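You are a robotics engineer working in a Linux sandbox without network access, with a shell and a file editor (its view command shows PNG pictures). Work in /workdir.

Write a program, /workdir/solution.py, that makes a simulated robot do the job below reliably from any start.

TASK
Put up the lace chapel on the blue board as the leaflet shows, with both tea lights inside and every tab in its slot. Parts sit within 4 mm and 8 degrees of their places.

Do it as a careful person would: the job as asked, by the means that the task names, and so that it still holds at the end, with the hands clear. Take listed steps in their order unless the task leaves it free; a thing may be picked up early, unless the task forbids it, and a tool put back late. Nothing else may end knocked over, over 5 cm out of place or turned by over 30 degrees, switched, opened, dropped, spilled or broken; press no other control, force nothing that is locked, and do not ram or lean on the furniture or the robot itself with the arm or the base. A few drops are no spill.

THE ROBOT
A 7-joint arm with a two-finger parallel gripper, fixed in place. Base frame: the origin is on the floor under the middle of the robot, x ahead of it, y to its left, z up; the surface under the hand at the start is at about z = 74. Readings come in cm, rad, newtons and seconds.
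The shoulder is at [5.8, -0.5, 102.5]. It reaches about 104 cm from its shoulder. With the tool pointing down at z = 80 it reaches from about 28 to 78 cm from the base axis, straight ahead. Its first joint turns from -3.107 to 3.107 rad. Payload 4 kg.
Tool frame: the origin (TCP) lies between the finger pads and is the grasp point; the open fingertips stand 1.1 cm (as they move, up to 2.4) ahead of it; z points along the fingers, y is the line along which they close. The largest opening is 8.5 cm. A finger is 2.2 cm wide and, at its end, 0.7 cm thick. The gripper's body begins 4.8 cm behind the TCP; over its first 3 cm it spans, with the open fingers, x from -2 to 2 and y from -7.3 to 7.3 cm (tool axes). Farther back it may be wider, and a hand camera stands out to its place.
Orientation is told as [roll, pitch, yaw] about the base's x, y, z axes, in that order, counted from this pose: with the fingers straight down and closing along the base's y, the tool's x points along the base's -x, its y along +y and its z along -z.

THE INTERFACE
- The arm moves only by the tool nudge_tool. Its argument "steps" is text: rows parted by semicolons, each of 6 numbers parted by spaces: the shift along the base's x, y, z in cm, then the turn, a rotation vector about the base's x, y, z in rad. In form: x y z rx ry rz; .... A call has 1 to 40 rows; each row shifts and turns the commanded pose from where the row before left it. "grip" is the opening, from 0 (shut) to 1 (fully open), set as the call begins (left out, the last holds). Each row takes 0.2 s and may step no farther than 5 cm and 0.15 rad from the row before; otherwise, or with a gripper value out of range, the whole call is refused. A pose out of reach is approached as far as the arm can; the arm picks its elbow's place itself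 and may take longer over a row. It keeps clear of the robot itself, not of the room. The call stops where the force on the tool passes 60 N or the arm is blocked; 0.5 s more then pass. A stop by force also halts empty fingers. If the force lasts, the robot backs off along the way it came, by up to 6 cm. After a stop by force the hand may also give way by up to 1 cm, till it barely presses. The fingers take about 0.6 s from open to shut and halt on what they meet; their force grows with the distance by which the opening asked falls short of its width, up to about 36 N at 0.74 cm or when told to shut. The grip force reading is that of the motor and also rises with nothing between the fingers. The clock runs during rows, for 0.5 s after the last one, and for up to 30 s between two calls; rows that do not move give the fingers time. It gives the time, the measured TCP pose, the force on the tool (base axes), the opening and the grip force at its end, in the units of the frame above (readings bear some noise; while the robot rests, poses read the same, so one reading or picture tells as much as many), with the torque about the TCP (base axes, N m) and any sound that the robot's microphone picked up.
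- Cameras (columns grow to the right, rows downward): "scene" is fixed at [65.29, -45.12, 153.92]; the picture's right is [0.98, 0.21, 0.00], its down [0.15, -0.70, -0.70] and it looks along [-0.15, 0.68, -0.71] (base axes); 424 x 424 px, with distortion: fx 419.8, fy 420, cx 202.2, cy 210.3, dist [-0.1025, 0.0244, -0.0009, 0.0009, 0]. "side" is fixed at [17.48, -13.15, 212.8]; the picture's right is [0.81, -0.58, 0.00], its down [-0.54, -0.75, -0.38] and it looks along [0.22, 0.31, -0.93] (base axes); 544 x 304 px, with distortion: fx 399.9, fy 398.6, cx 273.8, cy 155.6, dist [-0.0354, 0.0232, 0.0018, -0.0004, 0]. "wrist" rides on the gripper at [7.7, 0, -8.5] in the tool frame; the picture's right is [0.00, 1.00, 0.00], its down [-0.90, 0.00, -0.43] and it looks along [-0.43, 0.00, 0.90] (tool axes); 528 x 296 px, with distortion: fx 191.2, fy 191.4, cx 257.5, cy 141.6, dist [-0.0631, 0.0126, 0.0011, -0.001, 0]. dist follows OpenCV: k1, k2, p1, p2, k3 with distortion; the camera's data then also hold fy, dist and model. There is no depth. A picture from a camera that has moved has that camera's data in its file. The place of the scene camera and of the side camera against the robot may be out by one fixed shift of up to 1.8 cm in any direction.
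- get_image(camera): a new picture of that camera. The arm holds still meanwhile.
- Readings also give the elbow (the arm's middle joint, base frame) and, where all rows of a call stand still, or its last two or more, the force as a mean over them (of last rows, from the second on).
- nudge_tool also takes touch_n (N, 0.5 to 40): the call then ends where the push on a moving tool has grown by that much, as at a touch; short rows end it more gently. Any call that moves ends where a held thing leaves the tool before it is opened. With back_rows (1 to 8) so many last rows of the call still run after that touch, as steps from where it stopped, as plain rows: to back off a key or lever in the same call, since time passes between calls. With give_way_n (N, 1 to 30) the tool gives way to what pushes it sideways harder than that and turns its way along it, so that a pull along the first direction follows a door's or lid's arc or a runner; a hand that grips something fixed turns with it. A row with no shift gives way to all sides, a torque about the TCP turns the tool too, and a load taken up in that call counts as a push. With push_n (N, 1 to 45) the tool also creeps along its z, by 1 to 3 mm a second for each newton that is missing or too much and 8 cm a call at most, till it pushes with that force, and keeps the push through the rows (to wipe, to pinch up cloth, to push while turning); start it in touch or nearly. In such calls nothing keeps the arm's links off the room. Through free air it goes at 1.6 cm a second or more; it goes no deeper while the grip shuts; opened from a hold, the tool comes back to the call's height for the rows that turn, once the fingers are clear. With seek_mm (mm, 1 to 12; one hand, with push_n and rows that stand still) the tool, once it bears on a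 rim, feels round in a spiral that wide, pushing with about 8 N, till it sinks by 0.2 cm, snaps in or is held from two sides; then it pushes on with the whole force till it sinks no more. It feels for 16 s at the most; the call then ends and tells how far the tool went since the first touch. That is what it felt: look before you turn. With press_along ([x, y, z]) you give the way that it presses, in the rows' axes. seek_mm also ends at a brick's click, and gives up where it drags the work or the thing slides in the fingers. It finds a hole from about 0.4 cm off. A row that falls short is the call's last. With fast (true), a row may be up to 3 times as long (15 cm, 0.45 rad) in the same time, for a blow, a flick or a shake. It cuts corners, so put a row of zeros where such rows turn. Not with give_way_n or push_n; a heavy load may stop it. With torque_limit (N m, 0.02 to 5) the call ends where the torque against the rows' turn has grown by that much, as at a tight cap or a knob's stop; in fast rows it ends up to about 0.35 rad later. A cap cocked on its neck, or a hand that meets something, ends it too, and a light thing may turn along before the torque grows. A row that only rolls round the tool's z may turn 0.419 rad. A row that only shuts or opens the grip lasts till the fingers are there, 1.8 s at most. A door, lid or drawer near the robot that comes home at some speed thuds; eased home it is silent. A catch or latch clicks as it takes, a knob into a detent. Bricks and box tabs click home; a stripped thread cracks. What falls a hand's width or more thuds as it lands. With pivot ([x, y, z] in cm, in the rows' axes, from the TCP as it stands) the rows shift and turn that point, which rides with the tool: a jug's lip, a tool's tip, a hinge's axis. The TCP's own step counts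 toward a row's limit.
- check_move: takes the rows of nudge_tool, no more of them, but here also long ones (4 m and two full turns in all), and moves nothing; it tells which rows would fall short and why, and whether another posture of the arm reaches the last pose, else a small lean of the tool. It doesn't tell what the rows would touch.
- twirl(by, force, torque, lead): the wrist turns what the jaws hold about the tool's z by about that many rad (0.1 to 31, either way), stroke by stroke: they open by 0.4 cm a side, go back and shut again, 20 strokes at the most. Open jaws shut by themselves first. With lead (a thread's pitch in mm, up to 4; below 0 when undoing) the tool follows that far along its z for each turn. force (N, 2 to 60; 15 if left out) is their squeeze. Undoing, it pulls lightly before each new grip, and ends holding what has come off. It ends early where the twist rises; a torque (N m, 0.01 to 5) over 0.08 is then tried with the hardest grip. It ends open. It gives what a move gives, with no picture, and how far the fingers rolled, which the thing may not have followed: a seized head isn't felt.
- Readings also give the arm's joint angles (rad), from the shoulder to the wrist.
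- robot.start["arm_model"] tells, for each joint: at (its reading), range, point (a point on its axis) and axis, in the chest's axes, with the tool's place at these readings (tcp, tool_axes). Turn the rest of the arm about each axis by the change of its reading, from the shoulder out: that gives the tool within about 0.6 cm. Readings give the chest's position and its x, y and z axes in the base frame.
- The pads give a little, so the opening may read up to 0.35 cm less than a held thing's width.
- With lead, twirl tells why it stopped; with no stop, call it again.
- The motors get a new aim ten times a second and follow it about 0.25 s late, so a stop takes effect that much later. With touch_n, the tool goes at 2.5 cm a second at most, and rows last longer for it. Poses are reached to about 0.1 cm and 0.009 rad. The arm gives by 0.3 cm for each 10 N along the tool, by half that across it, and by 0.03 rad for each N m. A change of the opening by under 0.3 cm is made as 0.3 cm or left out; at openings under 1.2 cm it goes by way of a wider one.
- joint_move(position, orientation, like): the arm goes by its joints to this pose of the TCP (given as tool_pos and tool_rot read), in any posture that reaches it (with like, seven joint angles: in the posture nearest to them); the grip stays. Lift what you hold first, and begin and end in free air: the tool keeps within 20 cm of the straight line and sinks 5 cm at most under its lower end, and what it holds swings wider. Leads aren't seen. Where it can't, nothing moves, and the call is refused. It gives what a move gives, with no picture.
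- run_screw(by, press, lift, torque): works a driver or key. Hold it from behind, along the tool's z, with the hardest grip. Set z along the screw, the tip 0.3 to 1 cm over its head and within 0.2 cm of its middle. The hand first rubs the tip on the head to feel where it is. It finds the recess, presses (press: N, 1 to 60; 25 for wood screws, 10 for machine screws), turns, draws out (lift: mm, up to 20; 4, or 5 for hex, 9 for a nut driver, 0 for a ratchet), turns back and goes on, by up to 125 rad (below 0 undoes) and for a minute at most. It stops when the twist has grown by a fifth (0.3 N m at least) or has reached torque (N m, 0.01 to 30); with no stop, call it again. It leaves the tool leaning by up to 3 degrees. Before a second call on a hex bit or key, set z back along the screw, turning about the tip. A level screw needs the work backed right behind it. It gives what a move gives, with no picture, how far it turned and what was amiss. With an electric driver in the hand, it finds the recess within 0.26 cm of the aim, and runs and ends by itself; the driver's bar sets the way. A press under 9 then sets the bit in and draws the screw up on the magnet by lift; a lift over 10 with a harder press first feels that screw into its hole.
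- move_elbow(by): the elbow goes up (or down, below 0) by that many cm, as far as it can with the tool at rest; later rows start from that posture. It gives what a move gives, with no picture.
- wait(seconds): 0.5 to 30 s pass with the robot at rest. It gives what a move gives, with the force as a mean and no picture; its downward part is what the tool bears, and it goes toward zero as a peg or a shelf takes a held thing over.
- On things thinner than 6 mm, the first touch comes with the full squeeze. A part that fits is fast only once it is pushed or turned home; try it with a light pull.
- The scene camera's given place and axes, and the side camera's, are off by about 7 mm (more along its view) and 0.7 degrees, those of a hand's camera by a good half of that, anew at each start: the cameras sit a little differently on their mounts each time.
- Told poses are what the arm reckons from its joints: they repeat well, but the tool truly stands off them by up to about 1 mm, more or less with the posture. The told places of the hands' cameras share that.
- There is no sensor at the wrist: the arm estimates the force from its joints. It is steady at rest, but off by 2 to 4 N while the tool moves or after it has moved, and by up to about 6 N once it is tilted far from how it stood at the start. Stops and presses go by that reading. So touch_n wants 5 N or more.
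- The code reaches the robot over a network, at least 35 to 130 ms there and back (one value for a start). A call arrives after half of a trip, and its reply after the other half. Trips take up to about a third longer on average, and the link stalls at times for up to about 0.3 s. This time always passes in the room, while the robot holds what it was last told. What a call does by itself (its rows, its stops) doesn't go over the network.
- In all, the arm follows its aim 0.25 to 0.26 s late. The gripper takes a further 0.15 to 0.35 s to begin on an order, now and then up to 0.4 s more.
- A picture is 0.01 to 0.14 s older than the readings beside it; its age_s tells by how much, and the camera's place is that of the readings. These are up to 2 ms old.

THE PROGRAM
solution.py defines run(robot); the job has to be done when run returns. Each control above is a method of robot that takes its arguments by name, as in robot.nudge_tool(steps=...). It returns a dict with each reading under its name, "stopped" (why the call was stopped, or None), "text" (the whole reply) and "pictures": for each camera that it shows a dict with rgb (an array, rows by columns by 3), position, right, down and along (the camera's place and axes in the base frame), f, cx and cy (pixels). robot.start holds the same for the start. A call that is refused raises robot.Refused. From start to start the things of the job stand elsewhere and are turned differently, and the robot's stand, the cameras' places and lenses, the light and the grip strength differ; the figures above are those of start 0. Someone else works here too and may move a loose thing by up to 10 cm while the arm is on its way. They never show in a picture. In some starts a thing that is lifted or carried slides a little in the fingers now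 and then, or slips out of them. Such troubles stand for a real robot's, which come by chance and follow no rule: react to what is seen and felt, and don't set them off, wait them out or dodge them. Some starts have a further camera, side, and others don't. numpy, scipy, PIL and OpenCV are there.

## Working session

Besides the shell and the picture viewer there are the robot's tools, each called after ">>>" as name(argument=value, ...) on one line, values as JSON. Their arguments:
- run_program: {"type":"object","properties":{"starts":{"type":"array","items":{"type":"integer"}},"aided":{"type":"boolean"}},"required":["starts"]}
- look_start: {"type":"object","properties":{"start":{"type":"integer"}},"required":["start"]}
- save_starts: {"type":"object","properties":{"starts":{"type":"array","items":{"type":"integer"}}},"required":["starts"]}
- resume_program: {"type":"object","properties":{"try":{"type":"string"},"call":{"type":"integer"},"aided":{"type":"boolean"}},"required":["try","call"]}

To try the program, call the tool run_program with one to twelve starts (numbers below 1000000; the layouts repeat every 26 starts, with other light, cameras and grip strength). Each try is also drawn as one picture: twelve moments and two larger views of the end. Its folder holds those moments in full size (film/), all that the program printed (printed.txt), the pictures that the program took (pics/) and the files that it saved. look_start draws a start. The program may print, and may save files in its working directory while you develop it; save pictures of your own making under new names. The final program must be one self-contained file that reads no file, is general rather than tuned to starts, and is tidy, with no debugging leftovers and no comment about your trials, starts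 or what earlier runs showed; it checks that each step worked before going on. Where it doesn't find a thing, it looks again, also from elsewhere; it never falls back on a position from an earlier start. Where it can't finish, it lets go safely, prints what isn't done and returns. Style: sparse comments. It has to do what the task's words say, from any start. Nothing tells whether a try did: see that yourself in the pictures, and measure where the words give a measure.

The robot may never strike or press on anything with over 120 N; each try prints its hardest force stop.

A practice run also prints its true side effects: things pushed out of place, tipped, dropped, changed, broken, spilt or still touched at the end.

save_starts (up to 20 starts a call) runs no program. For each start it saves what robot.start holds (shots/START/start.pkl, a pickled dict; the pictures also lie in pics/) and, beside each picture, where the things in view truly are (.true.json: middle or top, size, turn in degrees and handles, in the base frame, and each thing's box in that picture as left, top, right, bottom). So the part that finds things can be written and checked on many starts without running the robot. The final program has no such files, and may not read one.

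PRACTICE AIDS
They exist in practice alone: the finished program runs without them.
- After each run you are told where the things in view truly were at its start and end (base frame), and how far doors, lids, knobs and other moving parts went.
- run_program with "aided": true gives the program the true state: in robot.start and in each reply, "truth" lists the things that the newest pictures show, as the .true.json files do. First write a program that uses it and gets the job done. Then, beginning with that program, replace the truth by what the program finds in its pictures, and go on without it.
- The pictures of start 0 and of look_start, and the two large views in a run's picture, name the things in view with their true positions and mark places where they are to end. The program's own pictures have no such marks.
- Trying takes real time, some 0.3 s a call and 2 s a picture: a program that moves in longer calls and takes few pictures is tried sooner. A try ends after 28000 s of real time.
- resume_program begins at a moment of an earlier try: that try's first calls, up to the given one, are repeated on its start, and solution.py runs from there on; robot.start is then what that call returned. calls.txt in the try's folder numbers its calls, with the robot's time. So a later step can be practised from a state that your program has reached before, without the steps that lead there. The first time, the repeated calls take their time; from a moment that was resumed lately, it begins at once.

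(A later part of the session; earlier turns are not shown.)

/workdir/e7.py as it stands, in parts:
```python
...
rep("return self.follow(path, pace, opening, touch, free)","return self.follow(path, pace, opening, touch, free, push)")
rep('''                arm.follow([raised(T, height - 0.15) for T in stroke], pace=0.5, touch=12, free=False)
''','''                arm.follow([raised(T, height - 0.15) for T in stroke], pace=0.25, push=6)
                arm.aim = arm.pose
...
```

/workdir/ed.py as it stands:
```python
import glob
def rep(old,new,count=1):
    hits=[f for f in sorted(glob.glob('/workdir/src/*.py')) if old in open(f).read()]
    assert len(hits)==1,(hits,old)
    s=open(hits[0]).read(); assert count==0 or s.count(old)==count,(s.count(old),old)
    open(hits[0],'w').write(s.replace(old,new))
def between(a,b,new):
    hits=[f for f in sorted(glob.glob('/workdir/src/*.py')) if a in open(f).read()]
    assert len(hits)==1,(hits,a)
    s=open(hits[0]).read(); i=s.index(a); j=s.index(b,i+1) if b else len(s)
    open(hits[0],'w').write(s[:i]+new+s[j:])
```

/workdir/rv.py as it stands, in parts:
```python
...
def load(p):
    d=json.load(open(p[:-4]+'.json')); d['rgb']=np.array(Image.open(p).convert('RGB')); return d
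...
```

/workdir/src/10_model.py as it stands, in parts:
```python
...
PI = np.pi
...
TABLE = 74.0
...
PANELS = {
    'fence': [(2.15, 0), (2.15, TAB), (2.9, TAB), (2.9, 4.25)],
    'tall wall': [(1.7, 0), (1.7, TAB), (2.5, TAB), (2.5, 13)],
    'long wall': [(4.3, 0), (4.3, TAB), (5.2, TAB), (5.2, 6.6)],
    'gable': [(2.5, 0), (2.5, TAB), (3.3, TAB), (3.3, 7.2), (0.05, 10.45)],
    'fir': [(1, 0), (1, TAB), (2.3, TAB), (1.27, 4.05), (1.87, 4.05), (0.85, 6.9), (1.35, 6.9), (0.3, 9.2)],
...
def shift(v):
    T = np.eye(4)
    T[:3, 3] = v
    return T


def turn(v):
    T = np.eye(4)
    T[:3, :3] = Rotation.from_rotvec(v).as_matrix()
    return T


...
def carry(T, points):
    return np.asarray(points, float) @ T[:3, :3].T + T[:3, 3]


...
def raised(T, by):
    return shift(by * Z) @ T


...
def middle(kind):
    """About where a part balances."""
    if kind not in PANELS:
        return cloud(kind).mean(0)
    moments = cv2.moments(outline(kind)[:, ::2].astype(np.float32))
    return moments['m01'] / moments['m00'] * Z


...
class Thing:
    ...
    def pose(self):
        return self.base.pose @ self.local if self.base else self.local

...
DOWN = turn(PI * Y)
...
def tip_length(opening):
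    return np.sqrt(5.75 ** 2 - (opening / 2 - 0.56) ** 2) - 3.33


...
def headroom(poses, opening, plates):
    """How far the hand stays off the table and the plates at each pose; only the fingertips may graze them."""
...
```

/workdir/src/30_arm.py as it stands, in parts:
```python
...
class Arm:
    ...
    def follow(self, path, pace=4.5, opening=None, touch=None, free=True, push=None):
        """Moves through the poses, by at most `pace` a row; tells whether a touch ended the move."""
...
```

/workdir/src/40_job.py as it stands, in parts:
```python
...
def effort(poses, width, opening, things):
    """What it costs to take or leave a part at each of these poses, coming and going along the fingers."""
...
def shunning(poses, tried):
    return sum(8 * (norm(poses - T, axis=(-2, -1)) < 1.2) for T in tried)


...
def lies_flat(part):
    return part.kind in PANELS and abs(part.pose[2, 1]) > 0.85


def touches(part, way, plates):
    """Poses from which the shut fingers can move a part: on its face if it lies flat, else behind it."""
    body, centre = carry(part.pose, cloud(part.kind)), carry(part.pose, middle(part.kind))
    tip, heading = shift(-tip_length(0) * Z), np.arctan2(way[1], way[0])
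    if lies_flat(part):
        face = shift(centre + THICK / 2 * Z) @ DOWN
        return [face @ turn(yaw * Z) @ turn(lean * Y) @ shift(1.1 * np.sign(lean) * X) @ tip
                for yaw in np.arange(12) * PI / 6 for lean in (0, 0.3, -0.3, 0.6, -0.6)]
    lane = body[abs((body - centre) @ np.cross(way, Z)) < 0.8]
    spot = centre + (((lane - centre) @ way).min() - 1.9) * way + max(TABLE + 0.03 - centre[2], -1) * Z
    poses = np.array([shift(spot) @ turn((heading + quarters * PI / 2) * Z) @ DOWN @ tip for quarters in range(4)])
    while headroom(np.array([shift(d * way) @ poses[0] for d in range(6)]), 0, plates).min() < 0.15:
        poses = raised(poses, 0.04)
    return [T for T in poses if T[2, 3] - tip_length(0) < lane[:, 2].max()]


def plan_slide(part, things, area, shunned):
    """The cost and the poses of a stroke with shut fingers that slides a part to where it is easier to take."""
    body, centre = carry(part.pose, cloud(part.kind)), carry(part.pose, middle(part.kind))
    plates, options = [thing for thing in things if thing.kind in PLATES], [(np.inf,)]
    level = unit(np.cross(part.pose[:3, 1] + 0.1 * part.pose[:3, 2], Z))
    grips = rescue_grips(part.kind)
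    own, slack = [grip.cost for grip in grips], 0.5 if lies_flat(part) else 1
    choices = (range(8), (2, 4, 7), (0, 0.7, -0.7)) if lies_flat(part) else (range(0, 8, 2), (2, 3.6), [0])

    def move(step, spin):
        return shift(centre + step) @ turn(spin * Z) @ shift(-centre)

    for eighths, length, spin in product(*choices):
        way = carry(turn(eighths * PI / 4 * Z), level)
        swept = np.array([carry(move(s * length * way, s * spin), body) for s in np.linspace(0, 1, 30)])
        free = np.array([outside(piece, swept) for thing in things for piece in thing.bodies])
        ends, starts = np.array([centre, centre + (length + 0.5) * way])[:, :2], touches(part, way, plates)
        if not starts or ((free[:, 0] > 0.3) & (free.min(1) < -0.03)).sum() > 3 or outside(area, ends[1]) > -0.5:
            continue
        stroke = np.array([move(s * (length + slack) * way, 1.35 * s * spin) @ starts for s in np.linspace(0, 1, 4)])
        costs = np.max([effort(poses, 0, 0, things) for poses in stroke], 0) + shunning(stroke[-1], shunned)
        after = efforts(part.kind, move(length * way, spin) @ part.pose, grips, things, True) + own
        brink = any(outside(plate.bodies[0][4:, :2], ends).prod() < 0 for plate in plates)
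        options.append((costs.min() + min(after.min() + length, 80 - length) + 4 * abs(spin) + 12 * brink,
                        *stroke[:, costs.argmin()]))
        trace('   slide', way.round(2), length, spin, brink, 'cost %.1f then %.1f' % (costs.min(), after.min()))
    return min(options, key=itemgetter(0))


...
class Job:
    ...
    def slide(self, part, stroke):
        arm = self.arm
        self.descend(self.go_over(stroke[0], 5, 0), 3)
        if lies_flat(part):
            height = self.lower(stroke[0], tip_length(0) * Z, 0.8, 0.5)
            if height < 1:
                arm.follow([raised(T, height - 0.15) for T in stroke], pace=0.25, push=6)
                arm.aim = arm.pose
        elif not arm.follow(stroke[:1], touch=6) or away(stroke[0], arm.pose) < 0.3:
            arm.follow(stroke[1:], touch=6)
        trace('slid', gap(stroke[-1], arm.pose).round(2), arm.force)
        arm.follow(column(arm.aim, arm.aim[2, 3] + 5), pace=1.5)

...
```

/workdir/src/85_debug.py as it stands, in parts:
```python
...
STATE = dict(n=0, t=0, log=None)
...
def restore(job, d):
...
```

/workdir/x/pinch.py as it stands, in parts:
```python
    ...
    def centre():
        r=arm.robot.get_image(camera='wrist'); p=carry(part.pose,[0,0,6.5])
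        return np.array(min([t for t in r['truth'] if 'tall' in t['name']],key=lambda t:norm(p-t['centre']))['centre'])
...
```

View /workdir/v/a.png

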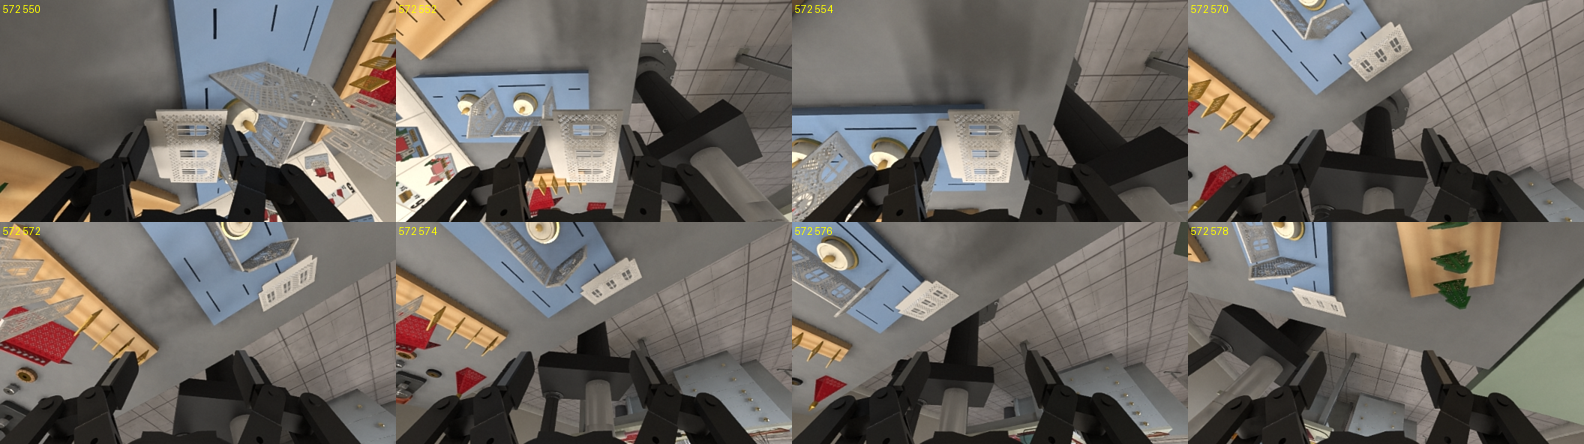

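```bash
cd /workdir && cp src_bak8/30_arm.py src/30_arm.py && cat > e11.py <<'E'
from ed import *
rep('''                arm.follow([raised(T, height - 0.15) for T in stroke], pace=0.25, push=6)
                arm.aim = arm.pose
''','''                arm.follow([raised(T, height - 0.15) for T in stroke], pace=0.5, touch=12, free=False)
''')
rep("abs(part.pose[2, 1]) > 0.85","abs(part.pose[2, 1]) > 0.992")
between("    lane = body[abs(","def plan_slide",'''    across, found = np.cross(way, Z), []
    for aside in (0, 2, -2, 3.5, -3.5) if part.kind in PANELS else [0]:
        lane = body[abs((body - centre) @ across - aside) < 0.8]
        if len(lane) < 3:
            continue
        spot = centre + aside * across + ((lane - centre) @ way).min() * way + max(TABLE + 0.03 - centre[2], -1) * Z
        poses = np.array([shift(spot - (1.9 - 0.3 * (quarters % 2)) * way) @ turn((heading + quarters * PI / 2) * Z)
                          @ DOWN @ tip for quarters in range(4)])
        while headroom(np.array([shift(d * way) @ poses[0] for d in range(6)]), 0, plates).min() < 0.15:
            poses = raised(poses, 0.04)
        found += [T for T in poses if T[2, 3] - tip_length(0) < lane[:, 2].max() - 0.2]
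    return found


''')
rep('''        costs = np.max([effort(poses, 0, 0, things) for poses in stroke], 0) + shunning(stroke[-1], shunned)
''','''        costs = np.max([effort(poses, 0, 0, things) for poses in stroke], 0) + shunning(stroke[-1], shunned)
        costs += abs((stroke[0, :, :3] @ [0, 0, tip_length(0), 1] - centre) @ np.cross(way, Z)) * (not lies_flat(part))
''')
E
python3 e11.py; cat > ps.py <<'E'
from lib import *
STATE['echo']=1
class A: pass
for run,n in (('048_start576',213),('051_start572',587)):
    S=pickle.load(open(f'runs/{run}/states.pkl','rb'))
    job=Job.__new__(Job); job.arm=A(); restore(job,S[n])
    part=[t for t in job.things if t.astray][0]; others=[t for t in job.things if t is not part]
    t=time.time(); cost,*stroke=plan_slide(part,others,job.area,[])
    print(cost,carry(stroke[0],tip_length(0)*Z),carry(stroke[-1],tip_length(0)*Z),stroke[0][:3,1],carry(part.pose,middle(part.kind)),time.time()-t)
E
python3 ps.py
```

```text
   slide [ 1.   -0.05  0.  ] 2 0 False cost 2.1 then 55.9
   slide [ 1.   -0.05  0.  ] 3.6 0 False cost 2.1 then 55.7
   slide [-1.    0.05  0.  ] 2 0 False cost 2.1 then 55.9
   slide [-1.    0.05  0.  ] 3.6 0 False cost 2.1 then 57.5
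   slide [-0.05 -1.    0.  ] 2 0 False cost 56.3 then 55.7
   slide [-0.05 -1.    0.  ] 3.6 0 False cost 56.3 then 10.4
59.985201592753214 [ 40.301 -33.896  74.418] [ 43.297 -34.047  74.418] [-0.999  0.05   0.   ] [ 47.215 -32.242  75.418] 3.1541032791137695
   slide [-0.7   0.71  0.  ] 2 0 False cost 2.1 then 73.7
   slide [-0.7   0.71  0.  ] 3.6 0 False cost 2.1 then 73.7
   slide [-0.71 -0.7   0.  ] 2 0 False cost 0.9 then 39.0
   slide [ 0.7  -0.71  0.  ] 2 0 False cost 2.0 then 38.4
   slide [ 0.7  -0.71  0.  ] 3.6 0 False cost 2.0 then 37.8
41.87358254587791 [50.874  9.564 75.807] [48.731  7.465 75.807] [ 0.7   -0.715  0.   ] [47.309  6.073 75.447] 1.3638231754302979
```

```bash
cd /workdir && ls && wc -l src/*.py && cat mk.py && cat fin.py
```

```text
T5.pkl
al.py
ba.py
bm.py
body.py
cc.py
ck.pkl
ck.py
ck2.py
cs.py
d2.sh
dd.py
dev.py
dry.py
e1.py
e10.py
e11.py
e2.py
e3.py
e4.py
e5.py
e6.py
e7.py
e8.py
e9.py
ed.py
ev.py
fin.py
fm.py
found.pkl
fp.py
fq.py
fq2.py
fq3.py
fs.py
fv.py
gw.py
k546.py
kcl.py
keep
lg.py
lib.py
m576.py
mem.py
mk.py
mo.py
mont.py
nd.py
o1.txt
o2.txt
oor.py
pg.py
pics
pr.py
prof.py
ps.py
pv.py
r564.py
r564b.py
rs.py
runs
rv.py
shots
sl.py
sm.py
solution.py
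sq.py
src
src_bak1
src_bak2
src_bak3
src_bak4
src_bak5
src_bak6
src_bak7
src_bak8
ss.py
st.py
start0
sur.py
sv.py
sy.py
t1.py
t10.py
t11.py
t12.py
t13.py
t14.py
t15.py
t2.py
t3.py
t4.py
t5.py
t6.py
t7.py
t8.py
t9.py
tl.py
tl2.py
tr.py
v
wb.py
wb2.py
x
xlib.py
   382 src/10_model.py
   297 src/20_vision.py
   239 src/25_fallen.py
    79 src/30_arm.py
   923 src/40_job.py
    37 src/85_debug.py
    18 src/90_wrap.py
  1975 total
import sys,glob,pickle
s=''.join(open(f).read() for f in sorted(glob.glob('src/*.py')))
a=[x for x in sys.argv[1:] if not x.endswith('.py')]
if a:
    st=pickle.load(open(f'runs/{a[0]}/states.pkl','rb')); n=int(a[1])
    s+=f"\nSTATE['n']={n}\nJob.survey=lambda job: restore(job,{st[n]!r})\n"
for x in sys.argv[1:]:
    if x.endswith('.py'): s+=open(x).read()
compile(s,'s','exec'); open('solution.py','w').write(s)
import glob,re,ast,sys
s=''.join(open(f).read() for f in sorted(glob.glob('src/[1-4]*.py')))
out=[l for l in s.split('\n') if not re.match(r'\s*(if .*: )?(trace|snap|save|hook|keep)\(',l)]
s='\n'.join(out).rstrip()+'\n'
tree=ast.parse(s)
names=[n.id for n in ast.walk(tree) if isinstance(n,ast.Name) and isinstance(n.ctx,ast.Load)]+[n.attr for n in ast.walk(tree) if isinstance(n,ast.Attribute)]
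for n in ast.walk(tree):
    if isinstance(n,(ast.FunctionDef,ast.ClassDef)) and n.name not in names and n.name not in('run','__init__'): print('unused def',n.name)
    if isinstance(n,ast.alias) and (n.asname or n.name) not in names: print('unused import',n.name)
    if isinstance(n,ast.FunctionDef):
        used={m.id for m in ast.walk(n) if isinstance(m,ast.Name) and isinstance(m.ctx,ast.Load)}
        for m in ast.walk(n):
            k=m.id if isinstance(m,ast.Name) and isinstance(m.ctx,ast.Store) else m.arg if isinstance(m,ast.arg) else None
            if k and k not in used and k not in('_','self'): print('unused',k,'in',n.name)
for i,l in enumerate(s.split('\n')):
    if len(l)>120: print('long',i+1,len(l),l.strip()[:60])
    if re.search(r'\b(xyt|trace|snap|hook|STATE)\b',l): print('debug',i+1,l)
open(sys.argv[1] if len(sys.argv)>1 else 'solution.py','w').write(s); print(len(out),'lines')
```

```bash
cd /workdir && python3 fin.py && cp -r src src_bak9 && sed -n 1,460p src/40_job.py
```

```text
unused score in search
unused score in search
long 863 121 score += max([0.25 if apart(kind, T, seat.pose) < 0.5 else 0
1886 lines


# ---------------------------------------------------------------- choosing grasps

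# The tool's pose in the held part's frame, the widths shut and open, how far the hand comes and goes along its
# fingers, a cost, and where the hand stands as it shuts, if the part only then swings into that pose.
Grip = namedtuple('Grip', 'pose width opening run cost onset', defaults=(0, 0, np.eye(4)))
SCOOP_LEANS = (0, 0.45, -0.45)
# Where the fingertips hold a sloping side from its lower edge, and how far that side is off the upright.
EAVES = {'roof': ((0, 3.3, 1.65), PI / 4), 'spire': ((0, 2.85, 1.55), 0.46)}
# Tilts in which a part can be let go on the table, each with the cost of ending there; roof and spire fall upright.
TABLE_RESTS = {'tea light': [(0, 2), (PI / 2, np.inf)], 'spire': [(0, 2), (0.4, 5), (1.87, np.inf)],
               'roof': [(0, 2), (1.15, 8)]}


def jaw(kind):
    """A part's width between the pads, and the opening that goes round it."""
    return {'tea light': (3.55, 5.2), 'spire': (1.45, 3.2)}.get(kind, (THICK, 1.3))


def closing(kind, width):
    """The openings to ask for in turn; a hard or sudden squeeze spoils a tea light, or a panel held by its edges."""
    tender = kind == 'tea light' or kind in PANELS and width > THICK
    return [width + 0.3, width - 0.02, width - 0.35] if tender else [0]


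def symmetries(kind):
    count = {'tea light': 16, 'spire': 4}.get(kind, 2)
    return np.array([turn(2 * PI * i / count * Z) for i in range(count)])


@lru_cache(None)
def grasps(kind):
    """Tool poses in a part's frame, and a cost for each."""
    poses, costs = [], []
    for lean in np.radians([*np.arange(-45, 46, 7.5), -3.5, 3.5]):
        dip = 1.1 * abs(np.sin(lean))
        if kind == 'tea light':
            tips = [(-np.sin(lean), 0.55 + dip, 0, 0)]
        elif kind == 'spire':
            tips = [(-0.8 * np.sin(lean), 6.9 + 0.4 * dip, yaw, 0) for yaw in np.arange(0.5, 4) * PI / 8]
        elif kind == 'roof':
            tips = [(-np.sin(lean), 5.05 + dip, 0, 0)]
        else:
            offsets = {'long wall': (0, 1.5, 3), 'fence': (0, 0.8, 1.6), 'fir': (0, 0.5, 1)}.get(kind, (0, 1))
            depths = {min(depth, HEIGHT[kind] - TAB - 0.45 - dip) for depth in (3.9, 3.2, 2.5, 1.8)}
            tips = [(x - 0.46 * depth * np.sin(lean), HEIGHT[kind] - depth, 0,
                     0.6 * abs(x) + 1.5 * (max(depths) - depth))
                    for x in {sign * x for x in offsets for sign in (1, -1)} for depth in depths]
        for x, z, yaw, cost in tips:
            G = turn(yaw * Z) @ shift([x, 0, z]) @ turn(lean * Y) @ DOWN @ shift(-tip_length(jaw(kind)[0]) * Z)
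            inside = carry(inv(G), cloud(kind))
            if (inside[:, 2] > -3.5 - np.clip(abs(inside[:, 0]) - 2.5, 0, 4)).all():
                poses.append(G)
                costs.append(cost + 2 * abs(lean) + 2 * lean ** 2)
    return np.array(poses), np.array(costs)


def crowding(room):
    return 2 * np.maximum(0, 1.2 - room) ** 2 + 60 * np.maximum(0, 0.4 - room)


class Access:
    """What it costs to have the hand at one place in each grasp, depending on which neighbours stand there."""

    def __init__(self, spot, fixed, changing):
        self.poses = spot.pose @ symmetries(spot.kind)[:, None] @ grasps(spot.kind)[0]
        self.shape, poses = self.poses.shape[:2], self.poses.reshape(-1, 4, 4)
        corners = np.array([(10.2, 0, -9, 1), (8.5, 0, -14.4, 1), (-6.5, 0, -8.4, 1)])
        self.base = (20 * np.maximum(0, np.maximum(strain(poses), strain(raised(poses, 5))))
                     + 0.3 * np.maximum(0, strain(raised(poses, 15))) + awkwardness(poses)
                     + 10 * np.maximum(0, TABLE + DECK + 1.5 - (poses[:, 2] @ corners.T).min(1)))
        usable = self.base < self.base.min() + 40

        def room(thing):
            points = carry(thing.pose, cloud(thing.kind))
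            points = points[norm((points - spot.pose[:3, 3])[:, :2], axis=1) < 25]
            if thing.kind == 'spire':
                points = np.concatenate([points - d * Z for d in range(0, 9)])
            distances = np.zeros(len(poses))
            distances[usable] = clearance(poses[usable], jaw(spot.kind)[1], points)
            return distances - (thing.kind == 'leaflet')

        self.room = np.min([room(thing) for thing in fixed if thing is not spot.root], 0)
        self.rooms = {thing: room(thing) for thing in changing if thing is not spot}
        self.costs = lru_cache(None)(self.costs)

    def costs(self, present):
        room = np.min([self.room] + [self.rooms[thing] for thing in present if thing in self.rooms], 0)
        return (self.base + crowding(room)).reshape(self.shape)


def plan(parts, seats, fixed):
    """The next transfer in the easiest order for a step: the part, the grip, its seat and its turn there."""
    picks = {part: Access(part, fixed, parts) for part in parts}
    puts = {seat: Access(seat, fixed + parts, seats) for seat in seats}

    @lru_cache(None)
    def best(left, filled):
        options = []
        for part, seat in product(parts, seats):
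            if part in left and seat not in filled and part.kind == seat.kind:
                pick, put = picks[part].costs(left), puts[seat].costs(filled)
                total = pick.min(0) + put.min(0) + grasps(part.kind)[1]
                g = total.argmin()
                i = pick[:, g].argmin()
                alike = puts[seat].poses[:, g, :, 0] @ picks[part].poses[i, g, :, 0] * (part.kind == 'tea light')
                first, second = symmetries(part.kind)[[i, (put[:, g] - alike).argmin()]]
                grip = Grip(first @ grasps(part.kind)[0][g], *jaw(part.kind), cost=total[g])
                neighbours = sum(norm(other.pose[:3, 3] - part.pose[:3, 3]) < 4 for other in [*left, *fixed]
                                 if other.kind in PANELS) - 1
                options.append((total[g] + 2 * (neighbours > 1) + best(left - {part}, filled | {seat})[0],
                                part, grip, seat, second @ first.T))
        return min(options, key=itemgetter(0), default=(0,))

    trace('plan cost %.1f' % best(frozenset(parts), frozenset())[0])
    return best(frozenset(parts), frozenset())[1:]


def pinches(kind):
    """Grips across a panel's edges, from every side, to several depths, and also a little askew."""
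    pad = np.array(list(product(np.linspace(-1.1, 1.1, 45), [0], np.linspace(-2.2, 0, 45))))
    styles = [(0.2, 0), (0.4, 0), (0.7, 0), (1.1, 0), (0.2, 0.22), (0.2, -0.22)]
    for (width, spot), angle, (depth, skew) in product(PINCHES[kind], np.radians(np.arange(9, 360, 18)), styles):
        frame = shift([spot, 0, HEIGHT[kind] / 2]) @ turn(PI / 2 * Y) if kind == 'long wall' else shift(spot * Z)
        R = turn(angle * X) @ turn(PI / 2 * Z) @ DOWN
        levels = pad @ R[1, :3] * np.sign(R[1, 2])
        contact = pad[abs(levels.max() - levels - depth - abs(skew) * width / 2 + 0.07) < 0.08].mean(0)
        G = frame @ turn(skew * Z) @ shift(0.07 * np.sign(R[1, 2]) * Y) @ R @ shift(-tip_length(width) * Z - contact)
        if clearance(G, width + 1.4, cloud(kind))[0] > 0.3 and abs(R[1, 2]) > 3 * abs(skew):
            yield Grip(G, width, width + 1.4, 5, 4 + 0.4 * norm(frame[:3, 3] - middle(kind)) + 15 * abs(skew)
                       + (2.7 - 1.5 * R[1, 2] ** 2) / depth + 20 * (kind == 'fir' and spot == TAB))


def scoops(kind):
    """Grips by the faces with the fingers aslant to them, one finger reaching under the panel's end."""
    tip = tip_length(THICK)
    for lean, depth, slant in product(SCOOP_LEANS, (1.1, 1.7), (-0.62, -0.35, 0.35, 0.62)):
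        reach = outline(kind) @ turn(lean * Y)[:3, 2]
        end = outline(kind)[reach > reach.max() - 0.01].mean(0)
        edge, aside = (tip - depth) * Z, depth * np.tan(slant) / 2 + 0.15 * np.sign(slant)
        yield Grip(shift(end) @ turn(lean * Y) @ DOWN @ shift(-edge), THICK, 2.5, 5, 11 - 3 * depth + 4 * abs(slant),
                   shift(edge) @ turn(slant * X) @ shift(aside * Y - edge))


def scooping(grip):
    return not np.allclose(grip.onset, np.eye(4))


@lru_cache(None)
def rescue_grips(kind):
    """Grips for a part in any attitude."""
    width, opening = jaw(kind)
    tip, usual = shift(tip_length(width) * Z), list(zip(*grasps(kind)))
    if kind in PANELS:
        half = np.array(PANELS[kind])
        for side, lean, z, depth in product((1, -1), (0.78, 1), np.arange(2.6, HEIGHT[kind] - 0.8), (1.2, 2)):
            x = np.interp(z + 0.5, half[:, 1], half[:, 0]) - depth
            usual.append((shift([side * x, 0, z]) @ turn(side * lean * Y) @ DOWN @ inv(tip), 9 - 1.5 * depth))
        for side in (1, -1):
            usual.append((shift([side * max(0, half[-1, 0] - 0.7), 0, HEIGHT[kind] - 2]) @ DOWN @ inv(tip), 7))
    else:
        usual += [(G @ tip @ turn(lean * Y) @ inv(tip) @ shift(-0.6 * Z), cost + 3)
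                  for G, cost in usual for lean in (-0.2, 0.2) if G[2, 2] > -0.8]
        if kind == 'tea light':
            usual += [(shift(1.8 * Z) @ DOWN @ G, cost) for G, cost in usual]
        elif kind == 'spire':
            usual += [(shift(7.8 * Z) @ turn(lean * Y) @ DOWN @ shift([x, 0, depth]) @ inv(tip), 8 - 3 * depth)
                      for lean, x, depth in product((0.95, 1.2, 1.45, 1.7), (0, 0.5), (0.5, 0.8))]
    grips = [Grip(G, width, opening, 5, cost) for G, cost in usual]
    if kind in EAVES:
        spot, slope = EAVES[kind]
        grips += [Grip(shift(spot) @ turn(slope * X) @ turn(lean * Y) @ shift(-tip_length(THICK) * Z), THICK, 1.3, 5, 6)
                  for lean in (0, 0.5, -0.5)]
    return grips + [*scoops(kind), *pinches(kind)] if kind in PANELS else grips


def effort(poses, width, opening, things):
    """What it costs to take or leave a part at each of these poses, coming and going along the fingers."""
    stages = [poses @ shift(-d * Z) for d in (0, 2.5, 5)]
    stages += [raised(stages[-1], 5), raised(poses, 1.4), raised(poses, 3)]
    tilt = np.arccos(np.clip(-poses[:, 2, 2], -1, 1))
    plates = [thing for thing in things if thing.kind in PLATES]
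    floor = np.min([headroom(poses, size, plates) for size in (width, opening)], 0)
    costs = (20 * np.max([strain(stage).clip(0) for stage in stages], 0) + awkwardness(poses)
             + 2 * tilt ** 2 + 100 * (tilt > 1.25) - 300 * floor.clip(None, 0))
    usable = costs < 60
    points = clouds([thing for thing in things if thing.kind not in PLATES])
    points = points[norm(points - poses[:, :3, 3].mean(0), axis=1) < 14 + 2.5 * (points[:, 2] - TABLE)]
    costs[usable] += crowding(np.min([clearance(stage[usable], opening, points) for stage in stages]
                                     + [clearance(poses[usable], width, points)], 0))
    return np.where(usable, costs, 1000)


def efforts(kind, T, grips, things, taking):
    """The effort for a part at one pose, for each of its turns and each grip."""
    blocks = []
    for (width, opening), group in groupby(grips, itemgetter(1, 2)):
        tools = T @ symmetries(kind)[:, None] @ [grip.pose @ grip.onset if taking else grip.pose for grip in group]
        opening = opening if taking else loosened(width, opening)
        blocks.append(effort(tools.reshape(-1, 4, 4), width, opening, things).reshape(tools.shape[:2]))
    return np.concatenate(blocks, 1)


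def loosened(width, opening):
    return 1.3 if width == THICK else opening


def overhangs(kind, things):
    """Places on the decks where a panel can lie with its end over the edge, ready to be scooped."""
    tree, grips, options = KDTree(clouds([thing for thing in things if thing.kind not in PLATES])), [*scoops(kind)], []
    for plate, side, lean in product([thing for thing in things if thing.kind in PLATES], range(4), SCOOP_LEANS):
        out, half = np.roll(PLATES[plate.kind], side)
        lying = turn(PI / 2 * Z) @ turn(PI / 2 * X) @ turn(-lean * Y) @ shift(-middle(kind))
        inset = max(0.6, carry(lying, outline(kind))[:, 0].max() - 2.6)
        for along in np.linspace(2.5 - half, half - 2.5, int(half)):
            spot = turn(side * PI / 2 * Z) @ shift([out - inset, along, DECK + THICK / 2])
            place = Thing('deck', spot @ lying, plate)
            if tree.query(carry(place.pose, cloud(kind)))[0].min() > 1:
                cost = (efforts(kind, place.pose, grips, things, True) + [grip.cost for grip in grips]).min()
                options.append((cost - 0.3 * min(8, tree.query(carry(place.pose, middle(kind)))[0]), place))
    chosen = []
    for cost, place in sorted(options, key=itemgetter(0)):
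        if cost < 60 and all(apart(kind, place.pose, other.pose) > 5 for other in chosen):
            chosen.append(place)
    return chosen[:10]


def shunning(poses, tried):
    return sum(8 * (norm(poses - T, axis=(-2, -1)) < 1.2) for T in tried)


def plan_rescue(part, rests, things, shunned):
    """The first transfer in the easiest chain that takes a part to a seat of its own, by way of other resting places.
    Each rest is a place and what it costs to end there; the shunned tool poses have been tried."""
    kind, turns, grips = part.kind, symmetries(part.kind), rescue_grips(part.kind)
    own = np.array([grip.cost for grip in grips])
    loose = np.array([grip.width != THICK for grip in grips]) * (1000 if kind == 'fir' else 30)
    tools = part.pose @ turns[:, None] @ [grip.pose for grip in grips]
    prying = np.array([scooping(grip) for grip in grips]) * 30 * (abs(part.pose[2, 1]) < 0.15)
    start = efforts(kind, part.pose, grips, things, True) + own + prying + shunning(tools, shunned)
    leave = np.array([efforts(kind, raised(place.pose, 0.9 * (place.kind == 'deck')), grips, things, False)
                      + loose * (place.kind in PANELS) for place, _ in rests])
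    values = np.array([value for _, value in rests], float)
    onward = (leave.min(1) + values[:, None]).min(0) + own
    for r in np.flatnonzero(np.isinf(values)):
        values[r] = 6 + (efforts(kind, rests[r][0].pose, grips, things, True) + onward).min()
    total = start.min(0) + leave.min(1) + values[:, None]
    r, g = np.unravel_index(total.argmin(), total.shape)
    trace('RESCUE cost %.1f = pick %.1f (own %.1f) put %.1f then %.1f' % (total[r, g], start[:, g].min(), own[g], leave[r, :, g].min(), values[r]), 'w', grips[g][1:3], 'at', grips[g].pose[:3, 3].round(1), 'dir', grips[g].pose[:3, 2].round(2), 'to', rests[r][0].kind, rests[r][0].root.kind)
    first, second = turns[start[:, g].argmin()], turns[leave[r, :, g].argmin()]
    return grips[g]._replace(pose=first @ grips[g].pose, cost=total[r, g]), rests[r][0], second @ first.T


def lies_flat(part):
    return part.kind in PANELS and abs(part.pose[2, 1]) > 0.992


def touches(part, way, plates):
    """Poses from which the shut fingers can move a part: on its face if it lies flat, else behind it."""
    body, centre = carry(part.pose, cloud(part.kind)), carry(part.pose, middle(part.kind))
    tip, heading = shift(-tip_length(0) * Z), np.arctan2(way[1], way[0])
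    if lies_flat(part):
        face = shift(centre + THICK / 2 * Z) @ DOWN
        return [face @ turn(yaw * Z) @ turn(lean * Y) @ shift(1.1 * np.sign(lean) * X) @ tip
                for yaw in np.arange(12) * PI / 6 for lean in (0, 0.3, -0.3, 0.6, -0.6)]
    across, found = np.cross(way, Z), []
    for aside in (0, 2, -2, 3.5, -3.5) if part.kind in PANELS else [0]:
        lane = body[abs((body - centre) @ across - aside) < 0.8]
        if len(lane) < 3:
            continue
        spot = centre + aside * across + ((lane - centre) @ way).min() * way + max(TABLE + 0.03 - centre[2], -1) * Z
        poses = np.array([shift(spot - (1.9 - 0.3 * (quarters % 2)) * way) @ turn((heading + quarters * PI / 2) * Z)
                          @ DOWN @ tip for quarters in range(4)])
        while headroom(np.array([shift(d * way) @ poses[0] for d in range(6)]), 0, plates).min() < 0.15:
            poses = raised(poses, 0.04)
        found += [T for T in poses if T[2, 3] - tip_length(0) < lane[:, 2].max() - 0.2]
    return found


def plan_slide(part, things, area, shunned):
    """The cost and the poses of a stroke with shut fingers that slides a part to where it is easier to take."""
    body, centre = carry(part.pose, cloud(part.kind)), carry(part.pose, middle(part.kind))
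    plates, options = [thing for thing in things if thing.kind in PLATES], [(np.inf,)]
    level = unit(np.cross(part.pose[:3, 1] + 0.1 * part.pose[:3, 2], Z))
    grips = rescue_grips(part.kind)
    own, slack = [grip.cost for grip in grips], 0.5 if lies_flat(part) else 1
    choices = (range(8), (2, 4, 7), (0, 0.7, -0.7)) if lies_flat(part) else (range(0, 8, 2), (2, 3.6), [0])

    def move(step, spin):
        return shift(centre + step) @ turn(spin * Z) @ shift(-centre)

    for eighths, length, spin in product(*choices):
        way = carry(turn(eighths * PI / 4 * Z), level)
        swept = np.array([carry(move(s * length * way, s * spin), body) for s in np.linspace(0, 1, 30)])
        free = np.array([outside(piece, swept) for thing in things for piece in thing.bodies])
        ends, starts = np.array([centre, centre + (length + 0.5) * way])[:, :2], touches(part, way, plates)
        if not starts or ((free[:, 0] > 0.3) & (free.min(1) < -0.03)).sum() > 3 or outside(area, ends[1]) > -0.5:
            continue
        stroke = np.array([move(s * (length + slack) * way, 1.35 * s * spin) @ starts for s in np.linspace(0, 1, 4)])
        costs = np.max([effort(poses, 0, 0, things) for poses in stroke], 0) + shunning(stroke[-1], shunned)
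        costs += abs((stroke[0, :, :3] @ [0, 0, tip_length(0), 1] - centre) @ np.cross(way, Z)) * (not lies_flat(part))
        after = efforts(part.kind, move(length * way, spin) @ part.pose, grips, things, True) + own
        brink = any(outside(plate.bodies[0][4:, :2], ends).prod() < 0 for plate in plates)
        options.append((costs.min() + min(after.min() + length, 80 - length) + 4 * abs(spin) + 12 * brink,
                        *stroke[:, costs.argmin()]))
        trace('   slide', way.round(2), length, spin, brink, 'cost %.1f then %.1f' % (costs.min(), after.min()))
    return min(options, key=itemgetter(0))


# ---------------------------------------------------------------- the job

LIFT = 2.5  # how far a part is drawn up before it travels
WANTED = [('board', 1, 0.55), ('narrow rack', 1, 0.6), ('wide rack', 1, 0.6), ('spire', 1, 0.62), ('roof', 1, 0.42),
          ('tea light', 2, 0.72)]
OVERVIEWS = [[(70, 30, 30), (20, 30, 30), (-30, 30, 30), (-45, 38, 50), (-10, 38, 50), (25, 38, 50), (60, 38, 50)],
             [(85, 30, 40), (45, 50, 55), (45, 25, 26), (5, 50, 55), (-5, 25, 26), (-30, 50, 55), (-65, 30, 40)]]


def offsets(grip):
    """Where else to try a slot, along and across it, the likeliest first."""
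    doubt = np.array((0.06, 0.06) if not grip.run else (0.15, 0.05) if grip.width == THICK else (0.05, 0.2))
    grid = 0.09 * np.array(list(product(range(-6, 7), repeat=2)))
    odds = norm(grid / doubt, axis=1)
    return [(0, 0)] + [grid[i] for i in np.argsort(odds, kind='stable')[1:] if odds[i] < 3.1]


def overview(azimuth, tilt, radius=42):
    return (shift(SHOULDER) @ turn(np.radians(azimuth) * Z) @ shift([radius, 0, 26]) @ turn(-np.radians(tilt) * Y)
            @ turn(PI * Z) @ DOWN @ shift(-CAMERA))


def viewpoints(point, obstacles, count, distance=26):
    """Tool poses that show a point from directions as unlike each other as the arm and the room allow."""
    azimuth = np.arctan2(point[1], point[0] - SHOULDER[0])
    ways = np.concatenate([circle(np.sin(a), np.cos(a), 12) for a in np.radians([3, 25, 40, 52])])
    hands = np.array([turn(azimuth * Z) @ turn(-tilt * Y) @ turn((PI + spin) * Z) @ DOWN @ shift(-CAMERA)
                      for spin in (0, 0.8, -0.8, 1.6, -1.6) for tilt in (0, 0.35, 0.7, -0.3)])
    poses = (np.array([shift(point + distance * way) for way in ways])[:, None] @ hands).reshape(-1, 4, 4)
    x, y, z = (inv(poses @ LENS) @ np.r_[point, 1])[:, :3].T
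    poses = poses[(abs(x) < 0.9 * z) & (abs(y + 0.3 * z) < 0.22 * z) & (strain(poses) < -0.5)]
    poses = poses[clearance(poses, 5.2, obstacles) > 3]
    if not len(poses):
        return []
    eyes, chosen = (poses @ LENS)[:, :3, 3], [0]
    while len(chosen) < count:
        chosen.append(norm(eyes[:, None] - eyes[chosen], axis=-1).min(1).round(1).argmax())
    return [poses[i] for i in [0] + sorted(set(chosen) - {0}, key=lambda i: joints(poses[i])[0][5])]


def low_way(poses, hold, things, area):
    """Bends a way round or closely over the things, so that a tea light stays level on it and cannot fall far."""
    points, ends = clouds(things), (np.array(poses)[[0, -1]] @ hold)[:, :3, 3]
    grid = KDTree(np.mgrid[-10:100:1.5, -90:90:1.5].reshape(2, -1).T)
    tops = np.array([points[near, 2].max(initial=TABLE + DECK) - TABLE
                     for near in KDTree(points[:, :2]).query_ball_point(grid.data, 4.3)])
    beyond = abs(norm(grid.data - SHOULDER[:2], axis=1) - 50) - 20
    toll = 1 + (tops - 5).clip(0) ** 2 + 4 * (outside(area, grid.data) + 1).clip(0) ** 2 + beyond.clip(0) ** 2
    first, *cells = grid.query(ends[:, :2])[1]
    before = dijkstra(grid.sparse_distance_matrix(grid, 3.5).multiply(toll).tocsr(), True, first, True)[1]
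    while cells[0] != first:
        cells.insert(0, before[cells[0]])
    spots = [ends[0, :2], *grid.data[cells[1:-1]], ends[1, :2]]
    yaws = [np.arctan2(T[1, 0] - T[0, 1], T[0, 0] + T[1, 1]) for T in np.array(poses) @ hold]

    @lru_cache(None)
    def lowest(i, j):
        options = np.array([flat(*spots[i], yaws[j], TABLE + DECK + h) @ inv(hold) for h in np.arange(2, 14, 0.25)])
        distances = norm(points[:, :2] - spots[i], axis=1)
        under = points[distances < 3.4, 2].max(initial=TABLE)
        lack = np.max([1 - clearance(options, jaw('tea light')[0], points[distances < 30]), (strain(options) - 0.4) / 2,
                       under + 1.1 - (options @ hold)[:, 2, 3]], 0).clip(0)
        return options[lack.argmin()] if lack.min() < 0.4 else None

    # The hand turns on the way, at its end or at its beginning.
    even = np.linspace(0, 1, 2 * max(len(spots), len(yaws)))
    early, late = (2 * even).clip(0, 1), (2 * even - 1).clip(0, 1)
    timings = np.transpose([(even, early, late), (even, late, early)], (1, 2, 0)) * [len(spots) - 1, len(yaws) - 1]
    paths = [[lowest(*step) for step in np.unique(timing, axis=0)] for timing in timings.round().astype(int)]
    path = min([path for path in paths if all(T is not None for T in path)], default=[],
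               key=lambda path: sum((T[2, 3] - TABLE) ** 2 * (0.3 + away(T, U)) for T, U in zip(path, path[1:])))
    return [raised(T, max(A[2, 3], B[2, 3]) - T[2, 3]) for A, B in zip(path, path[1:]) for T in (A, B)]


class Job:
    def __init__(self, robot):
        self.arm = Arm(robot)
        self.things, self.first_views = [], []
        self.board = self.area = None
        self.held = self.hold = self.grip = None

    def occupant(self, seat):
        return next((thing for thing in self.things if thing.base is seat), None)

    def empty_slots(self, plate):
        return [seat for seat in plate.seats if seat.kind in PANELS and not self.occupant(seat)]

    def room_along(self, path, points):
        room = min(clearance(path, 5.2, points).min(), headroom(np.array(path), 5.2, []).min())
        if self.held:
            body = cloud(self.held.kind)
            low, high = body.min(0) - 2.5 * Z, body.max(0)
            for T in path:
                local = carry(inv(T @ self.hold), points)
                room = min(room, norm(local - np.clip(local, low, high), axis=1).min(),
                           carry(T @ self.hold, body)[:, 2].min() - TABLE)
        return room

    def go_over(self, goal, above=0, opening=None):
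        """Rises, and crosses to a pose over the goal; gives the way down from there."""
        points, start, routes = clouds(self.things), self.arm.aim, []
        if self.held and self.held.kind == 'tea light':
            path = low_way([start, *swing(start, goal, self.arm.angles[4:]), goal], self.hold, self.things, self.area)
            trace('low way', path and np.round([(T @ self.hold)[2, 3] - TABLE for T in path[::2]], 1))
            if path:
                down = column(goal, max(path[-1][2, 3], goal[2, 3] + min(above, 4)))[::-1]
                self.arm.follow(path + down[:1])
                return down
        for top in np.arange(max(goal[2, 3] + above, TABLE + 18), max(goal[2, 3] + above + 1, TABLE + 50), 2):
            up, down = column(start, top), column(goal, top)[::-1]
            across = [up[-1]] + swing(up[-1], down[0], self.arm.angles[4:]) + [down[0]]
            routes.append((self.room_along(across, points), up[1:-1] + across, down))
            if routes[-1][0] > 2.5:
                break
        _, path, down = max(routes, key=itemgetter(0))
        trace('go over z %.1f room %.1f strain %.1f' % (down[0][2, 3], max(r[0] for r in routes), strain(np.array(path + down)).max()))
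        self.arm.follow(path)
        self.arm.lift_elbow()
        if opening is not None and abs(opening - self.arm.opening) > 0.2:
            self.arm.grip(opening)
        return down

    def descend(self, down, height):
        """Follows a way down to a height over its end."""
        end = column(down[-1], down[-1][2, 3] + height)[-1]
        self.arm.follow([T for T in down if end[2, 3] + 0.5 < T[2, 3] < self.arm.aim[2, 3]] + [end])

    def survey(self):
        arm, views, calibrated = self.arm, [], False
        for stations in OVERVIEWS:
            views += self.look_round(stations)
            missing = self.identify(views, [self.board] * calibrated)
            if self.board and not calibrated:
                calibrated = any(self.calibrate() for _ in range(3))
                for view in views:
                    view.pose = view.told @ arm.mount
                missing = self.identify(views, [self.board] * calibrated)
            if calibrated and not missing:
                break
        else:
            raise Trouble('not found: ' + ', '.join(missing or ["the board's slots"]))
        for rack in [thing for thing in self.things if thing.seats and thing is not self.board]:
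            self.inspect(rack, views)
        self.mark_area()
        self.first_views = views
        for kind in HEIGHT:
            mark_evidence(views, kind, self.things)

    def mark_area(self):
        """Notes the stretch of table on which the things of the job stand."""
```

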